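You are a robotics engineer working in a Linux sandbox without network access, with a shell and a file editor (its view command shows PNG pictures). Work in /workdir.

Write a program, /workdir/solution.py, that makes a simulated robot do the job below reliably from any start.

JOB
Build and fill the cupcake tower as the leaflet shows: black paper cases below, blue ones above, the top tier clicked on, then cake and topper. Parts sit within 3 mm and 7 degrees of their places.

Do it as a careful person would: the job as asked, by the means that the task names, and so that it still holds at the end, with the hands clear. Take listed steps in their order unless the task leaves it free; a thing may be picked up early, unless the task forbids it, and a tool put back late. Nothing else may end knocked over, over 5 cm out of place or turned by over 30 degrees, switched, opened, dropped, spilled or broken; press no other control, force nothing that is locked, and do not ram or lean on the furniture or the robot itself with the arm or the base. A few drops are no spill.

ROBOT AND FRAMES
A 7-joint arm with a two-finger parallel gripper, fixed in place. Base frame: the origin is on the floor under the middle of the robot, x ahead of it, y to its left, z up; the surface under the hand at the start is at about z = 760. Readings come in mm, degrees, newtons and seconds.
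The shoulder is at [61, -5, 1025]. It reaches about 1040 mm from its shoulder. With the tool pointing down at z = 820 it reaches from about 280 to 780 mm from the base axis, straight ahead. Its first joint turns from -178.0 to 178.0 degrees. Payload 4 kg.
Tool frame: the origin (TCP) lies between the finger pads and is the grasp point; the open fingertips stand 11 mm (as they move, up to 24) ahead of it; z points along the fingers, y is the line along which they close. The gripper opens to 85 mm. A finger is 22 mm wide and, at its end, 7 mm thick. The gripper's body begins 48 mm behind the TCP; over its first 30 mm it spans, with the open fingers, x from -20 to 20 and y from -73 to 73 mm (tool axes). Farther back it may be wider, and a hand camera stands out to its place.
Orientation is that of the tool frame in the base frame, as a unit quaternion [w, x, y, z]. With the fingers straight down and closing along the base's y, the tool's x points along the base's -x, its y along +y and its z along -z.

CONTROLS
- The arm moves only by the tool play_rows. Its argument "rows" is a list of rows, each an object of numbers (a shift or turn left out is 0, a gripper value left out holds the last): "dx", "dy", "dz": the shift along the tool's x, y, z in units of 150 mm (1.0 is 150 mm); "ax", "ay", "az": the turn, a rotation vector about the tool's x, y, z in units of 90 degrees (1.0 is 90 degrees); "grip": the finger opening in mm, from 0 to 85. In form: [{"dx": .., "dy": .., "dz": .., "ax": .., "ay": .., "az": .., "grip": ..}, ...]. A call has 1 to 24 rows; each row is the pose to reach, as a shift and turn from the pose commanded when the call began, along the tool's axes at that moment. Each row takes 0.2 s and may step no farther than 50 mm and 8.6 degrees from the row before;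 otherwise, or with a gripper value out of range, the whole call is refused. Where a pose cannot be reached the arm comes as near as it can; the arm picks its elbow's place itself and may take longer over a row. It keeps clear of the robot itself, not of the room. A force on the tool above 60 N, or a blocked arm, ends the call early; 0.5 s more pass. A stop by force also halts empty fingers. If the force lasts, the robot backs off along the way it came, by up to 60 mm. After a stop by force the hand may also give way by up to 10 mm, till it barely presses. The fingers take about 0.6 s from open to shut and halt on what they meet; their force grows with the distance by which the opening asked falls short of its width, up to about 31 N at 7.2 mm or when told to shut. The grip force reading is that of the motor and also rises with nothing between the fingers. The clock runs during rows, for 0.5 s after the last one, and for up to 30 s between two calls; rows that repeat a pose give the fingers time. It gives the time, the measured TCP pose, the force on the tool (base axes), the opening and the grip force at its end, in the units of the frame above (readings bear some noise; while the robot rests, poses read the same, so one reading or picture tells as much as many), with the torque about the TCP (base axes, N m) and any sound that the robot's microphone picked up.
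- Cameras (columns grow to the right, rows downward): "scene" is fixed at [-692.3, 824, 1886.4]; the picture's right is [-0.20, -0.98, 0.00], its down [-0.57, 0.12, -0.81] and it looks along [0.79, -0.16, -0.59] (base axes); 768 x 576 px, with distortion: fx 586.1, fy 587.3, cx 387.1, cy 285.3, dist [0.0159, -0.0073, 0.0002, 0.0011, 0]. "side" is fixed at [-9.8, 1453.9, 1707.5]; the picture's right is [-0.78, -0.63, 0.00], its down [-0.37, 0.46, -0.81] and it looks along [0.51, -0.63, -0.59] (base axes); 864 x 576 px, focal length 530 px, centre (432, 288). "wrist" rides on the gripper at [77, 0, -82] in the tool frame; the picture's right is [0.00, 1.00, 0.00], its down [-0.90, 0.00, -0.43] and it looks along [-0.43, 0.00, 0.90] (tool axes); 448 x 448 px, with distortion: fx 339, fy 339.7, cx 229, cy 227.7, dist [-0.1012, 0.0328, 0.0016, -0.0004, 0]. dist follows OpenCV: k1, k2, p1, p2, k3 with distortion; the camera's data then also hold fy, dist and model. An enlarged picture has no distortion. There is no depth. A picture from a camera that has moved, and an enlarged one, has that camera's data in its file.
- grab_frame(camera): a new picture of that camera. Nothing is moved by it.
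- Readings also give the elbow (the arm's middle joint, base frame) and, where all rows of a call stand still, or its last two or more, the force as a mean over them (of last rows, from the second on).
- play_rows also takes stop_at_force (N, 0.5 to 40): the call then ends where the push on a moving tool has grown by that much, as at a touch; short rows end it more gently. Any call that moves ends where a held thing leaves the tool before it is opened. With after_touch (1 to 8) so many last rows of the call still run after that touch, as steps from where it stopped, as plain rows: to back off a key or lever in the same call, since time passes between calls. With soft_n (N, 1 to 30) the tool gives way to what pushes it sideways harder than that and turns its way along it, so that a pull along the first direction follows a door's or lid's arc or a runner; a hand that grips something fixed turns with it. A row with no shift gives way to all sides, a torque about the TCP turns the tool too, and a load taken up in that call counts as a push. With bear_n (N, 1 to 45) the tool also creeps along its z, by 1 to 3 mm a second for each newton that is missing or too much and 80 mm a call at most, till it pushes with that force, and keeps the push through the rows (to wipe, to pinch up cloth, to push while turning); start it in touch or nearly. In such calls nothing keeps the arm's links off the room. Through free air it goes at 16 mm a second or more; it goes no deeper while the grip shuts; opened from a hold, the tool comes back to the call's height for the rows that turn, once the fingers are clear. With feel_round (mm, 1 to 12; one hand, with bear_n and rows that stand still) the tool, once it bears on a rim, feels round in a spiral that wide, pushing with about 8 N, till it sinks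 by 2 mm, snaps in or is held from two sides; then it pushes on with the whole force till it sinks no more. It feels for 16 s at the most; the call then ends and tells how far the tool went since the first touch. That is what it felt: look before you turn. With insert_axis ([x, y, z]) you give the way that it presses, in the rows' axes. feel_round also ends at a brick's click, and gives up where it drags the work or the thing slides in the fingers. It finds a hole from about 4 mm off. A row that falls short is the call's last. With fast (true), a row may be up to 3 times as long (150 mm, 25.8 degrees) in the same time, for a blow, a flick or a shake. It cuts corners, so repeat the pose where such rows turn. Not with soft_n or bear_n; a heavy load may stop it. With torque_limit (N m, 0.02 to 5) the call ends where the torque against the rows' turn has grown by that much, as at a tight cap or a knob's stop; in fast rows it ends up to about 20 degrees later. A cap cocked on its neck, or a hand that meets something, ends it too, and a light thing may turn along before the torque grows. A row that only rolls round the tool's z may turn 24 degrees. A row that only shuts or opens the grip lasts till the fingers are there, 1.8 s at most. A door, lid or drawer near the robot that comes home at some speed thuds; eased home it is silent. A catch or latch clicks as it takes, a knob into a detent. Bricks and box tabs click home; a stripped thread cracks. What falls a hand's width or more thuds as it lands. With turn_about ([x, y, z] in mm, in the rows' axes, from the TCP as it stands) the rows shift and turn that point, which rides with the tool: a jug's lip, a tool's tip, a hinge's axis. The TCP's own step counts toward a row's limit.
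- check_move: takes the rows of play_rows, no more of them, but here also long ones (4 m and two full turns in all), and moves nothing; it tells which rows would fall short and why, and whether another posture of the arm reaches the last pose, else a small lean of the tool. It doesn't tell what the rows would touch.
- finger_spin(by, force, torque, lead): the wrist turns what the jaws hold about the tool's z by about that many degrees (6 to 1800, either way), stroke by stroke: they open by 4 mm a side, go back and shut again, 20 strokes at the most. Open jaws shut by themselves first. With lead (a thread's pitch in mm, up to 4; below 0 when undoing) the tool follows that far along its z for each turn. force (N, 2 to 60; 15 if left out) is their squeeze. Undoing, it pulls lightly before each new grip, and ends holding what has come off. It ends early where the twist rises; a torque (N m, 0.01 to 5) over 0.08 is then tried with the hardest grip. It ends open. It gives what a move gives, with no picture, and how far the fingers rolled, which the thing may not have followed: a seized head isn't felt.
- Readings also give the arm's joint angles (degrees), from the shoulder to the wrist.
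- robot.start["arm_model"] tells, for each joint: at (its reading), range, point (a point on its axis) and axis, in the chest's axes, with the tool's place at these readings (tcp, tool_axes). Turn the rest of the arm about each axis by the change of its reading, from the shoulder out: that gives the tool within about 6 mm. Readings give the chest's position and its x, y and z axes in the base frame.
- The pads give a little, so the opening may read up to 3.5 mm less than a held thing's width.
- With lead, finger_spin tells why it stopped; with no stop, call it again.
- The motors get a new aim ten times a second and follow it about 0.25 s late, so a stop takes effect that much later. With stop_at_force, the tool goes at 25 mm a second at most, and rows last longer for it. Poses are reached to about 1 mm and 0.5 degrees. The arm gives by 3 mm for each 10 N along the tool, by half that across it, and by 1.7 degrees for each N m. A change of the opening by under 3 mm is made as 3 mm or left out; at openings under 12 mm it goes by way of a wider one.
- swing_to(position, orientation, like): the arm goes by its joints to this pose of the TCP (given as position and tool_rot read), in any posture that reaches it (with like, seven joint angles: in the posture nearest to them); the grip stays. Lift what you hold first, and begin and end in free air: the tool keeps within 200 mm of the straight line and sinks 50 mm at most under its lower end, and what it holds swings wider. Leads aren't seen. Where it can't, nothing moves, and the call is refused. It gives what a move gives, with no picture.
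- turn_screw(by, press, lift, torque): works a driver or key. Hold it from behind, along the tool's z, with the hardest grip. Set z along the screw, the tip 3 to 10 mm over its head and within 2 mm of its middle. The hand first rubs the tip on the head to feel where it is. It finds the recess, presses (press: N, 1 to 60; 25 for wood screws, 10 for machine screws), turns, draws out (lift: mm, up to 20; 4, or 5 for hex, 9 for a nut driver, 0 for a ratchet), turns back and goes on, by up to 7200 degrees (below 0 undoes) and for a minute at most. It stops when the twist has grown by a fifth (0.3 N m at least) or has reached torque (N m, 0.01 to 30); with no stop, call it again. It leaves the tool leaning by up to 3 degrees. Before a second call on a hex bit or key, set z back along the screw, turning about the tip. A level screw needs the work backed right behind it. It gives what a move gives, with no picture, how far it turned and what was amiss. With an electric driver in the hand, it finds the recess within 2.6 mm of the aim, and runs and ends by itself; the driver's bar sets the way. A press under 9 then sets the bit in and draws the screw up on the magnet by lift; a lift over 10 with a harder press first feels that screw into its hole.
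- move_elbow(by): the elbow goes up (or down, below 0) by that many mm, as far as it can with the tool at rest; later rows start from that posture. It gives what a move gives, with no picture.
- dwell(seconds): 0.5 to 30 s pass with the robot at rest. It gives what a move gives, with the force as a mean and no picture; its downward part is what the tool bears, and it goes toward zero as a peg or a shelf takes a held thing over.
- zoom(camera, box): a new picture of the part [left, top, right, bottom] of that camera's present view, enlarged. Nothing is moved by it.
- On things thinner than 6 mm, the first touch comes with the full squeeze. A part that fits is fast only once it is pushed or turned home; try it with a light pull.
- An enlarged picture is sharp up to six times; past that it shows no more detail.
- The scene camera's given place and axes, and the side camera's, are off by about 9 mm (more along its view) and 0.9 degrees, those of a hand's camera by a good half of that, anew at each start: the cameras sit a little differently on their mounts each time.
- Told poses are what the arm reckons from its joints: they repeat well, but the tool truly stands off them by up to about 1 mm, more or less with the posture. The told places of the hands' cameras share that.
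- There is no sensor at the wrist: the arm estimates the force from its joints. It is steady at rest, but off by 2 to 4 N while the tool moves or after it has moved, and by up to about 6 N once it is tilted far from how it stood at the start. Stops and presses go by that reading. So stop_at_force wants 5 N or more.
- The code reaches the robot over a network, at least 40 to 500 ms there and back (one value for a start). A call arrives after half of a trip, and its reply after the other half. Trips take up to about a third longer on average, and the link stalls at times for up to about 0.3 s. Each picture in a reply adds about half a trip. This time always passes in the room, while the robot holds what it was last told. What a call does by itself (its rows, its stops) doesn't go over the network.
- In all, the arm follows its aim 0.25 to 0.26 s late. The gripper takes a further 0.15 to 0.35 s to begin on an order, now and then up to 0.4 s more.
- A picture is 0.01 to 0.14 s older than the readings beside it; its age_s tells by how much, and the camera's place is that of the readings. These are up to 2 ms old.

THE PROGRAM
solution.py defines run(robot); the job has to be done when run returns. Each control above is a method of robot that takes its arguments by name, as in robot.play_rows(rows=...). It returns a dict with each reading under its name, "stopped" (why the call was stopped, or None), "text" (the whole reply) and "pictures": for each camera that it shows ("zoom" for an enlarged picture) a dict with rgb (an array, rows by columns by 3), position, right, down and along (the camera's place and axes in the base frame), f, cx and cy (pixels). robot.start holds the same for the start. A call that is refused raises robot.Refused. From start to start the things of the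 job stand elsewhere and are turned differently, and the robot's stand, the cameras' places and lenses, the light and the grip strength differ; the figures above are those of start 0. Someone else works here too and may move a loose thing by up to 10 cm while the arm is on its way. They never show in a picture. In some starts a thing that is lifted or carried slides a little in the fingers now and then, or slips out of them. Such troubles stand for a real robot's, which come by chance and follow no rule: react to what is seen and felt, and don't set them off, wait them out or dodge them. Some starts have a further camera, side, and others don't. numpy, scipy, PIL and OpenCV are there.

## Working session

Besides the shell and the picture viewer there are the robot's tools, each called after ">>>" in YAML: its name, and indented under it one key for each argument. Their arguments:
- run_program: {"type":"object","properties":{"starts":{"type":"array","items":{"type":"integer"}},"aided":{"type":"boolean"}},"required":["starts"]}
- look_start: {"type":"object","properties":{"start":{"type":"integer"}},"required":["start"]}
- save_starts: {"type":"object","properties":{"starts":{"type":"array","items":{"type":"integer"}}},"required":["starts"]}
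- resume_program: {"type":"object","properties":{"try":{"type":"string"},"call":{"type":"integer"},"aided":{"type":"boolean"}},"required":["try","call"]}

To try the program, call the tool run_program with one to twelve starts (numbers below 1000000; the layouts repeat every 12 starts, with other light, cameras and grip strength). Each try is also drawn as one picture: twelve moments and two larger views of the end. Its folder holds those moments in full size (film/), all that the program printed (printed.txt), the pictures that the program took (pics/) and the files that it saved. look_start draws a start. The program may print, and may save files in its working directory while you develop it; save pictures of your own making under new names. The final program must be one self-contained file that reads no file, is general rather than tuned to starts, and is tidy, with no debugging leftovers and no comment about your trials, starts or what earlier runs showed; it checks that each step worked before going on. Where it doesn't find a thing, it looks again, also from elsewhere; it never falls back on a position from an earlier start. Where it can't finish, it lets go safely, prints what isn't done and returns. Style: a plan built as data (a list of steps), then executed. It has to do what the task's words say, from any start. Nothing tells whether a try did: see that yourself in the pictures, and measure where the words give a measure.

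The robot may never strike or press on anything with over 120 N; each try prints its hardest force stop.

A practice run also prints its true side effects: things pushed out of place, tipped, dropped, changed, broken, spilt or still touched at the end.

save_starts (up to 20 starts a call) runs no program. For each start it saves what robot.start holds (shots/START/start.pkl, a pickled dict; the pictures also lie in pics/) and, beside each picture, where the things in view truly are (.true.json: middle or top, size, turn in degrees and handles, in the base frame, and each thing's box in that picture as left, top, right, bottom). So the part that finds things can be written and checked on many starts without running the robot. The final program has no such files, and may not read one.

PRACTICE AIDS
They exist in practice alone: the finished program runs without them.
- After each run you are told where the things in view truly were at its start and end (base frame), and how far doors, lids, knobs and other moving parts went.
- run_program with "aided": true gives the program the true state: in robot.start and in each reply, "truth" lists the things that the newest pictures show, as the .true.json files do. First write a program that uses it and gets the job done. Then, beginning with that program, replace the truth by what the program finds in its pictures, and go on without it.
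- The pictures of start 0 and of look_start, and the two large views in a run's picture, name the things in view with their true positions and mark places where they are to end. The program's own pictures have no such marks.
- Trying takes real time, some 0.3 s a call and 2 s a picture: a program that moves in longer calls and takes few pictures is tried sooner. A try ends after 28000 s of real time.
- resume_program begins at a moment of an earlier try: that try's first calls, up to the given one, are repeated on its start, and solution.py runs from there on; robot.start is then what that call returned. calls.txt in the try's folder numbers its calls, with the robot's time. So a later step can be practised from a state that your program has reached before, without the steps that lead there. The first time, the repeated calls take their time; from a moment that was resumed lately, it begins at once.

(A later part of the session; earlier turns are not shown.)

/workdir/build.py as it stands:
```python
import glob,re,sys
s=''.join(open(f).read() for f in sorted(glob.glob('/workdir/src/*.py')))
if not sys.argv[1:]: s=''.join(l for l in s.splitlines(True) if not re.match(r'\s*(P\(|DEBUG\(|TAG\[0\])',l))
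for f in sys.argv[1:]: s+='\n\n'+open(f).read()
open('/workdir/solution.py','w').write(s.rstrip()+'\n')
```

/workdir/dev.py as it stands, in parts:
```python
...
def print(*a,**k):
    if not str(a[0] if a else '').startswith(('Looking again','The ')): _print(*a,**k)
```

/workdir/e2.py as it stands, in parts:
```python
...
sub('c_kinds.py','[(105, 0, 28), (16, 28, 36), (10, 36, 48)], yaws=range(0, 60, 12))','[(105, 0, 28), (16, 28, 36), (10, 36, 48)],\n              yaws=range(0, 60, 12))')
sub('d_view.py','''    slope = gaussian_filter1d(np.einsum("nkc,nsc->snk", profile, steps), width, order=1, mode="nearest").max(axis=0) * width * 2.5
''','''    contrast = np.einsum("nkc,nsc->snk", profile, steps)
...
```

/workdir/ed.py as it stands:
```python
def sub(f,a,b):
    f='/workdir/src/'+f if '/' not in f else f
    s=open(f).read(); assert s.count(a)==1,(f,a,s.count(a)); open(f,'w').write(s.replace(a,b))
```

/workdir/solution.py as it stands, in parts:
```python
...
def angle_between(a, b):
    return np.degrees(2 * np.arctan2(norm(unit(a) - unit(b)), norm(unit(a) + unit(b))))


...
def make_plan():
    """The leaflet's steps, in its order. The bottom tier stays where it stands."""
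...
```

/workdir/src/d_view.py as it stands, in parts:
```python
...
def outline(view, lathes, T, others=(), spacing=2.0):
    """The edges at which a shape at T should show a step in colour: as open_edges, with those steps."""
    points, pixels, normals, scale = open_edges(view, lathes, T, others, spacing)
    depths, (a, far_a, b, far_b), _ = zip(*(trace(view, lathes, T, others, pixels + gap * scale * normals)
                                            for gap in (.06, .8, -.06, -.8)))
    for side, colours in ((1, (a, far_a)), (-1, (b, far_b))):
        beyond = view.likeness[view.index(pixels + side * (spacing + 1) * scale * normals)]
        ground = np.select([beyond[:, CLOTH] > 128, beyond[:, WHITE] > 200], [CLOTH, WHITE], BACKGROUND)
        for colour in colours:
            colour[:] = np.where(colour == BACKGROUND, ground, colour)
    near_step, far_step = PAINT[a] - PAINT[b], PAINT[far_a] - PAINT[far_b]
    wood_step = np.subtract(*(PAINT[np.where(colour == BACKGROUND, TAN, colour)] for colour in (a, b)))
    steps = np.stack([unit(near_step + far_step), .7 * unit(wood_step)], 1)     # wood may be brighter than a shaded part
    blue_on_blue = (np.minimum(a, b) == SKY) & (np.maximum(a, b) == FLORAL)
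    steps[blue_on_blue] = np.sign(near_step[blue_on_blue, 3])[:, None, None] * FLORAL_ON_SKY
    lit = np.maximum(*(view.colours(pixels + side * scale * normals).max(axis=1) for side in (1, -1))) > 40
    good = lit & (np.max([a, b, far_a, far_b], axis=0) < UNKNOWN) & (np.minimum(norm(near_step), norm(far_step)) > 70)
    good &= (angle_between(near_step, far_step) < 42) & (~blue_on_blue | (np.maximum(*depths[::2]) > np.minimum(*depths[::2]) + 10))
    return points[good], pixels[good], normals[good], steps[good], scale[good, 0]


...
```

```bash
cd /workdir && awk '/^=== step 7/{f=1} /^=== step 8/{f=0} f' runs/060_start327/log.txt | grep -v '^#' | cut -c1-170 | head -90; echo; awk '/^=== step 7/{f=1} /^=== step 8/{f=0} f' runs/060_start324/log.txt | grep -v '^#' | cut -c1-170 | head -40
```

```text
=== step 7 cupcake in a black case call 215
merits [-inf]
  #216 play 14   426.7 [-111.9, 713.9, 925.5] j [105, 61, -21, 35, 36, 79, 115] F [1.8, -0.7, 1.4] o 85.3 0.0  
  #217 pic 63 after [167, 170, 281, 284]
  #218 check_move every row is in reach
  #219 play 22   432.2 [-50.0, 722.7, 926.0] j [96, 56, -9, 42, 9, 69, 4] F [0.8, -2.5, 0.6] o 85.3 0.1  
  #220 play 22   437.3 [12.3, 731.0, 926.0] j [90, 57, 7, 38, -21, 74, -102] F [2.0, -3.6, 1.7] o 85.3 0.1  
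  #221 play 3   438.5 [21.0, 732.6, 925.9] j [88, 59, 8, 36, -24, 76, -117] F [0.8, -2.8, 1.4] o 85.3 0.0  
  #222 pic 64 after [166, 171, 280, 285]
measure a black case [-39.  768.3 777.3] y-138.7 t79.8 d [-0.5 -0.4  0.1] [-7.   7.9  1.6] met 0.73 rate 0.68
  #223 play 4 g=65.0  441.0 [20.5, 732.6, 926.0] j [88, 59, 8, 36, -24, 76, -117] F [1.0, -3.0, 1.5] o 65.2 0.0  ['mean force: [1.0, -2.96, 1.3]']
  #224 check_move every row is in reach
  #225 play 4   442.7 [-38.5, 766.8, 925.8] j [95, 62, 13, 29, -24, 74, -139] F [2.9, -2.1, 1.5] o 65.2 0.0  
  #226 check_move every row is in reach
  #227 play 2   444.0 [-38.6, 767.2, 868.1] j [96, 63, 11, 38, -25, 65, -136] F [1.2, -1.8, 1.0] o 65.2 0.0  
  #228 pic 65 hover [136, 131, 302, 297]
measure a black case [-39.2 768.5 776.5] y-139.5 t79.9 d [-0.3  0.2 -0.8] [-0.1 -0.  -0.7] met 0.76 rate 0.67
  #229 play 2   445.5 [-42.5, 772.8, 846.8] j [96, 65, 12, 37, -25, 63, -136] F [1.1, -2.3, 1.1] o 65.2 0.1  
  #230 play 5  {'stop_at_force': 7} 448.4 [-53.6, 787.4, 795.5] j [96, 71, 11, 32, -25, 61, -137] F [0.9, -0.9, 2.0] o 65.2 0.1  
  #231 play 20 g=40.7  453.6 [-53.4, 787.6, 795.8] j [96, 72, 12, 31, -25, 63, -138] F [0.9, -0.9, 1.5] o 40.9 1.6  ['mean force: [0.88, -0.91, 1.44]']
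  #232 play 4   455.4 [-53.6, 787.8, 824.4] j [96, 70, 12, 29, -25, 66, -139] F [1.6, -0.6, -0.7] o 40.0 0.0 stopped in row 4: the held thing left the tool; the commanded
  #233 pic 66 load [70, 156, 358, 444]
load a black case [28.7  0.2  8.6] y-91.7 t79.8 d [-0.3  0.2 -1.4] [-152.6   -0.4   27.1] met 0.11 rate 0.00
load a black case [28.4  0.3  8.4] y-91.8 t79.2 d [-0.5  0.3 -1.6] [-152.4   -0.3   27.9] met 0.11 rate 0.00
slide 10.5 0.18
load a black case [31.7  1.1 23.2] y93.4 t82.2 d [ 2.7  1.  13.2] [ 0.  -2.   1.4] met 0.47 rate 0.00
load a black case [26.  -2.4  8. ] y-93.1 t80.8 d [-3.  -2.4 -2. ] [-168.4    5.7   27.8] met 0.40 rate 0.00
load a black case [23.1 -0.5 -2.3] y-172.8 t56.9 d [ -5.9  -0.6 -12.3] [-75.4  19.9  28.8] met 0.38 rate 0.00
load a black case [28.6  0.4 26.8] y86.6 t104.8 d [-0.3  0.3 16.8] [  0.2 -24.6   0.1] met 0.34 rate 0.00
load a black case [ 21.1   0.9 -11.7] y101.8 t40.0 d [ -7.9   0.9 -21.7] [ 0.7 40.2  1.5] met 0.70 rate 0.00
  #234 play 1   457.4 [-53.6, 787.8, 824.4] j [96, 70, 12, 29, -25, 66, -139] F [1.5, -0.5, -0.5] o 40.0 0.2  
  #235 pic 67 load [63, 148, 363, 448]
load a black case [ 21.    0.9 -11.3] y166.4 t39.7 d [-0.1 -0.1  0.4] [-41.6  -1.6  49.8] met 0.64 rate 0.00
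load a black case [ 21.1   1.  -11.7] y70.9 t40.0 d [-0.  0.  0.] [ 25.7   1.1 -30.6] met 0.64 rate 0.00
slide 15.5 0.59
load a black case [26.4  1.1  2.7] y-137.5 t39.9 d [ 5.3  0.1 14.4] [-70.6  -3.3  84.5] met 0.15 rate 0.00
load a black case [18.3  1.2 -9.1] y70.1 t39.9 d [-2.8  0.3  2.6] [ 27.1   1.6 -31.2] met 0.75 rate 0.00
TROUBLE the cupcake in a black case can't be brought to its place
  #236 pic 68 load [63, 148, 363, 448]
load a black case [ 21.    0.8 -11.3] y42.0 t39.8 d [ 0.  -0.1 -0. ] [ 44.7   1.8 -53.9] met 0.61 rate 0.00
load a black case [ 21.    0.6 -11.5] y42.3 t39.9 d [ 0.1 -0.3 -0.3] [ 44.3   1.5 -53.9] met 0.66 rate 0.00
slide 15.5 0.59
load a black case [26.3  1.   3.4] y-137.6 t39.8 d [ 5.3  0.1 14.6] [-70.3  -3.2  84.8] met 0.10 rate 0.00
load a black case [ 20.4  -0.4 -11.2] y60.9 t39.5 d [-0.5 -1.3  0.1] [ 30.3   0.6 -39.8] met 0.56 rate 0.00
  #237 play 6  {'stop_at_force': 6} 460.9 [-54.1, 788.3, 802.2] j [96, 72, 12, 30, -25, 64, -138] F [-0.4, -0.8, 0.1] o 40.0 0.3 stopped in row 3: the force on the tool c
  #238 play 4  {'stop_at_force': 6} 462.1 [-53.8, 788.1, 801.2] j [96, 72, 12, 31, -25, 63, -138] F [1.8, -0.6, 0.2] o 40.3 1.1 stopped in row 1: the force on the tool ch
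  #239 play 4 g=57.0  463.9 [-53.3, 787.3, 801.5] j [96, 71, 12, 31, -25, 63, -138] F [1.9, -1.8, -0.1] o 57.1 0.0  ['mean force: [1.78, -1.37, -0.01]']
  #240 play 7   466.0 [-37.8, 766.8, 872.3] j [96, 63, 11, 37, -24, 66, -137] F [1.3, -2.1, 1.3] o 57.1 0.0  
  #241 check_move every row is in reach
  #242 play 5   468.1 [-36.7, 742.4, 1028.1] j [95, 57, 12, 22, -22, 86, -143] F [2.5, -2.9, 0.9] o 57.1 0.0  
  #243 check_move every row is in reach
  #244 play 19   472.7 [424.1, 361.2, 1027.2] j [51, 28, 20, 75, -19, 78, -92] F [0.5, -1.5, -1.0] o 57.1 0.0  
  #245 play 4 g=85.0  474.5 [424.2, 361.1, 1027.1] j [51, 28, 20, 75, -19, 78, -92] F [0.1, -1.0, 0.3] o 85.3 0.0  ['mean force: [0.04, -0.93, 0.33]']
  #246 pic 69 recover [0, 0, 448, 448]
  #247 play 22   480.1 [324.2, 426.6, 1026.8] j [55, 24, -6, 80, 4, 72, 5] F [1.8, -1.9, 0.0] o 85.3 0.1  
  #248 play 19   484.7 [238.0, 483.7, 1027.7] j [58, 31, -30, 74, 25, 80, 88] F [0.5, -2.6, 1.2] o 85.3 0.0  
  #249 pic 70 recover [0, 0, 448, 448]
measure bottom tier [366.3 476.6 760. ] y-44.2 t0.0 d [-0.2 -0.  -0.3] [-0.1  0.  -0.1] met 0.87 rate 0.49
  #250 play 4   487.3 [253.5, 386.9, 954.1] j [53, 20, -30, 108, 36, 54, 87] F [0.9, -0.3, 0.8] o 85.3 0.0  
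  #251 pic 71 recover [166, 170, 280, 284]
  #252 play 22   492.7 [304.9, 350.6, 954.3] j [49, 14, -8, 111, 5, 42, 2] F [1.6, -0.7, -0.6] o 85.3 0.0  
  #253 play 22   497.8 [356.2, 313.7, 953.6] j [45, 16, 12, 109, -26, 49, -81] F [1.1, -1.7, 0.8] o 85.3 0.0  
  #254 play 3   499.0 [362.9, 309.2, 954.0] j [46, 17, 17, 108, -30, 52, -93] F [1.1, -1.4, 0.9] o 85.3 0.0  
  #255 pic 72 recover [166, 171, 280, 285]
measure a black case [347.4 402.8 781.2] y-44.2 t1.0 d [-0.2  0.  -1.8] [-0.9  0.3 -0. ] met 0.14 rate 0.02
measure a black case [346.7 401.6 785.3] y-44.0 t7.7 d [-0.8 -1.2  2.4] [-5.9  4.9  0.2] met 0.23 rate 0.02
  #256 play 14   504.1 [95.0, 645.1, 1037.4] j [88, 42, 10, 47, -13, 83, -143] F [1.5, -2.9, -0.1] o 85.3 0.1  
  #257 pic 73 survey [0, 0, 448, 448]
  #258 check_move every row is in reach
  #259 play 9   507.0 [248.5, 430.8, 1037.5] j [74, 17, 16, 90, -12, 66, -136] F [0.7, -1.4, 0.9] o 85.3 0.1  
  #260 pic 74 survey [0, 0, 448, 448]
  #261 play 9   509.8 [391.9, 212.6, 1037.1] j [53, 7, 30, 103, -12, 64, -133] F [1.3, -0.6, 2.2] o 85.3 0.1  
  #262 pic 75 survey [0, 0, 448, 448]
  #263 play 7   512.2 [533.9, 54.9, 1037.7] j [33, 20, 43, 89, -23, 70, -127] F [0.2, -1.6, 0.6] o 85.3 0.0  
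  #264 pic 76 survey [0, 0, 448, 448]
  #265 move 0  {'by': 200} 514.0 [533.7, 55.1, 1037.5] j [24, 19, 30, 89, -18, 68, -132] F [1.8, -0.8, 0.5] o 85.3 0.0  ['out of reach, approached as far as the arm can: 
  #266 play 22   519.0 [520.7, 106.3, 1037.2] j [16, 16, 4, 90, -2, 65, -18] F [1.1, -2.5, -0.2] o 85.3 0.1  
  #267 play 22   524.2 [508.2, 157.6, 1037.6] j [7, 18, -21, 88, 13, 66, 96] F [3.2, -1.9, 1.0] o 85.3 0.0  
  #268 play 7   526.3 [503.8, 173.8, 1037.2] j [4, 20, -30, 87, 18, 68, 131] F [-0.6, 0.1, -0.3] o 85.3 0.0  
  #269 pic 77 survey [0, 0, 448, 448]
  #270 play 8   529.0 [310.5, 304.6, 1037.5] j [19, 11, -44, 101, 16, 65, 129] F [1.8, -2.0, 1.4] o 85.3 0.0  
  #271 pic 78 survey [0, 0, 448, 448]
  #272 move 0  {'by': 200} 530.3 [311.0, 304.4, 1037.6] j [18, 11, -44, 101, 16, 65, 129] F [2.0, -2.3, 1.4] o 85.3 0.1  ['out of reach, approached as far as the arm can:
  #273 play 8   532.7 [131.6, 465.7, 1037.2] j [50, 25, -52, 88, 29, 72, 122] F [0.6, -1.0, -0.2] o 85.3 0.1  
  #274 pic 79 survey [0, 0, 448, 448]
  #275 move 0  {'by': 200} 534.9 [131.8, 466.2, 1037.2] j [69, 18, -22, 88, 14, 67, 134] F [0.7, -0.4, 0.6] o 85.3 0.0  ['out of reach, approached as far as the arm can: 
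  #276 check_move every row is in reach
  #277 play 8   537.3 [-27.4, 639.8, 1036.5] j [92, 45, -25, 46, 24, 85, 138] F [0.7, -0.6, 0.3] o 85.3 0.0  
  #278 pic 80 survey [0, 0, 448, 448]
survey 10 10 0

=== step 7 cupcake in a black case call 174
merits [28.3]
  #175 play 4 g=65.0  319.9 [259.2, 472.1, 952.7] j [63, 35, -27, 83, 36, 72, 68] F [2.1, -0.3, -2.7] o 64.7 0.0  ['mean force: [2.1, -0.3, -2.65]']
  #176 play 16   323.7 [165.0, 784.7, 883.2] j [77, 68, -20, 24, 15, 72, 13] F [0.0, -1.7, 1.0] o 64.7 0.0  
  #177 pic 49 hover [134, 136, 304, 306]
measure a black case [162.4 811.2 768.2] y-80.0 t0.1 d [ 0.5 -1.7  0.6] [-0.1  0.   2.6] met 0.94 rate 0.83
  #178 play 2   324.9 [166.1, 789.9, 865.3] j [76, 71, -21, 22, 15, 71, 17] F [1.0, 0.0, 0.0] o 64.7 0.0  
  #179 play 5  {'stop_at_force': 7} 327.6 [163.4, 806.6, 813.4] j [78, 78, -20, 16, 15, 71, 18] F [1.4, 0.8, -0.3] o 64.7 0.0  
  #180 play 20 g=40.7  329.5 [163.4, 806.3, 813.0] j [78, 78, -20, 16, 15, 71, 18] F [0.7, 1.6, 0.2] o 42.1 0.1 stopped in row 5: the held thing left the tool; the comman
  #181 play 20 g=40.7  334.1 [163.4, 806.2, 812.5] j [78, 77, -20, 16, 15, 70, 18] F [0.4, 0.8, -3.2] o 41.0 0.9  ['mean force: [1.16, 0.54, -1.15]']
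  #182 play 4   335.4 [163.8, 806.5, 841.3] j [79, 77, -20, 11, 14, 76, 18] F [1.1, -0.9, -1.6] o 41.0 0.7  
  #183 check_move every row is in reach
  #184 play 5   337.2 [159.8, 781.7, 918.2] j [77, 67, -20, 21, 14, 76, 16] F [-0.3, -1.6, -2.4] o 41.0 0.3  
  #185 check_move every row is in reach
  #186 play 22   342.3 [390.0, 427.5, 917.6] j [20, 44, -41, 79, 11, 62, 78] F [0.8, -0.7, -2.4] o 41.0 0.6  
  #187 play 2   343.2 [411.7, 395.4, 917.0] j [16, 45, -42, 79, 11, 65, 85] F [-0.3, -1.0, -0.1] o 41.0 0.2  
  #188 play 4   344.6 [411.7, 395.3, 855.6] j [16, 49, -40, 83, 14, 57, 85] F [1.9, 0.4, -0.2] o 41.0 0.2  
  #189 pic 50 load [62, 148, 362, 448]
load a black case [-8.5 -0.1 44.1] y-180.0 t162.0 d [ 0.2 -0.1  0.3] [-0.4 -0.2 -0.2] met 0.94 rate 0.00
  #190 pic 51 base [0, 0, 448, 448]
measure bottom tier [423.1 473.1 758.8] y-42.0 t0.3 d [-1.  -0.1  0.1] [0.  0.  0.3] met 1.00 rate 0.23
  #191 play 2  {'stop_at_force': 8} 346.6 [411.0, 394.8, 835.2] j [17, 51, -40, 84, 14, 55, 85] F [0.2, 0.9, -1.6] o 41.0 0.3  
  #192 play 1  {'stop_at_force': 6} 347.6 [411.6, 395.2, 825.4] j [17, 52, -39, 84, 15, 54, 85] F [-0.6, 2.8, -0.9] o 41.0 1.0  
short -0.9340271252717685
  #193 play 4 g=57.0  349.4 [411.4, 395.0, 825.4] j [17, 52, -39, 84, 15, 54, 85] F [0.1, 2.5, -0.4] o 56.9 0.1  ['mean force: [0.05, 2.43, -0.43]']
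  #194 play 7   351.3 [429.7, 380.1, 896.9] j [14, 47, -42, 78, 12, 65, 87] F [0.3, 1.6, -1.7] o 56.9 0.1  
  #195 pic 52 after [131, 135, 303, 307]
  #196 move 0  {'by': 200} 353.1 [429.6, 380.1, 896.9] j [25, 42, -19, 79, -6, 64, 101] F [-0.2, 1.2, -1.2] o 56.9 0.1  ['out of reach, approached as far as the arm can: 
  #197 play 13   356.2 [312.4, 391.4, 952.7] j [56, 22, -17, 102, 32, 53, 94] F [2.2, -1.8, -2.0] o 56.9 0.1  
  #198 play 4 g=85.0  358.2 [312.3, 391.6, 952.6] j [56, 22, -17, 102, 31, 53, 94] F [2.8, -0.7, -2.4] o 84.6 0.0  ['mean force: [2.81, -0.69, -2.46]']
  #199 pic 53 after [162, 170, 280, 288]
measure a black case [404.5 398.6 783.9] y-40.4 t2.4 d [-2.8 -0.1  2.1] [0.3 2.4 1.7] met 0.72 rate 0.82
judge [-2.  -0.2  2.1] turn 2.9
merits [43.6]
  #200 play 1   359.8 [310.1, 391.9, 954.5] j [56, 22, -17, 102, 31, 53, 94] F [0.6, -1.9, -1.2] o 84.6 0.0  
  #201 pic 54 after [162, 170, 280, 288]
  #202 play 22   364.9 [358.1, 350.5, 955.3] j [54, 17, 5, 106, 0, 43, 8] F [-0.8, -1.5, -0.1] o 84.6 0.0  
  #203 play 22   369.9 [405.4, 309.9, 954.4] j [51, 21, 27, 104, -32, 53, -77] F [1.8, 0.3, -2.0] o 84.6 0.0  
  #204 play 3   371.0 [412.6, 303.7, 955.5] j [52, 22, 31, 103, -36, 57, -89] F [-1.1, -1.8, 0.0] o 84.6 0.1  
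  #205 pic 55 after [162, 170, 280, 288]
```

```bash
cd /workdir && python3 - <<'E'
from ed import sub
sub('d_view.py',"""    good &= (angle_between(near_step, far_step) < 42) & (~blue_on_blue | (np.maximum(*depths[::2]) > np.minimum(*depths[::2]) + 10))
""","""    apart = np.maximum(*depths[::2]) > np.minimum(*depths[::2]) + 10
    good &= (angle_between(near_step, far_step) < 42) & (apart | ~blue_on_blue)
""")
E
python3 build.py && python3 lint.py; sed -n 988,1030p solution.py; grep -nE "\bP\(|DEBUG|TAG|truth|open\(|pickle|runs/|start [0-9]" solution.py; python3 -c "import solution; print(len(solution.make_plan()))"; md5sum solution.py; cp solution.py final_v2.py
```

```text
once []
undefined set()
long []
        return False

    def travel(self, goal, sidesteps=3):
        self.unmirror()
        legs = self.route(goal)
        if legs is None:
            raise Trouble("there is no clear way for the arm")
        for leg in legs:
            if abs(self.reply["joint angles"][2]) > 35 and len(leg) > 5:
                self.read(self.robot.move_elbow(by=200))
            if sidesteps and self.meets_mast(leg) and self.sidestep():
                return self.travel(goal, sidesteps - 1)
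            stopped = self.play(leg)
            if stopped and "body" in stopped and sidesteps and self.sidestep():
                return self.travel(goal, sidesteps - 1)
            if stopped:
                raise (Slip if "left the tool" in stopped else Trouble)("the arm was stopped on its way: " + stopped)

    def grip(self, opening):
        if self.load or abs(opening - self.opening) > 2:
            self.play([self.command] * 4, min(opening, WIDE))


# ---------------------------------------------------------------- looking

class Eyes:
    """Takes pictures, and keeps the room's things where the pictures show them."""

    def __init__(self, robot, arm, room):
        self.robot, self.arm, self.room = robot, arm, room
        self.mount, self.white = np.eye(4), None
        self.wrist = robot.start["pictures"]["wrist"]
        self.outlooks = itertools.cycle([(50, 33), (105, 20), (25, 36), (75, 38), (125, 25)])

    def picture(self, camera, box):
        return self.robot.zoom(camera=camera, box=[int(edge) for edge in box])["pictures"]["zoom"]

    def view(self, thing=None, margin=12.0):
        """What the hand's camera sees, enlarged round the thing."""
        size = np.array(self.wrist["rgb"].shape[1::-1])
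        box, blur = (0, 0, *size), 4.0
        if thing is not None:
            p = apply(inv(self.arm.pose @ LENS @ self.mount), thing.middle)
17
30c2b5280b732d4325bf950b4b38330d  solution.py
```

```bash
cd /workdir && ls runs | grep -E "start(21[2-9]|22[0-9]|23[0-9])$"; ls shots | grep -E "^(21[2-9]|22[0-9]|23[0-9])$"
```

```text
(no output)
```

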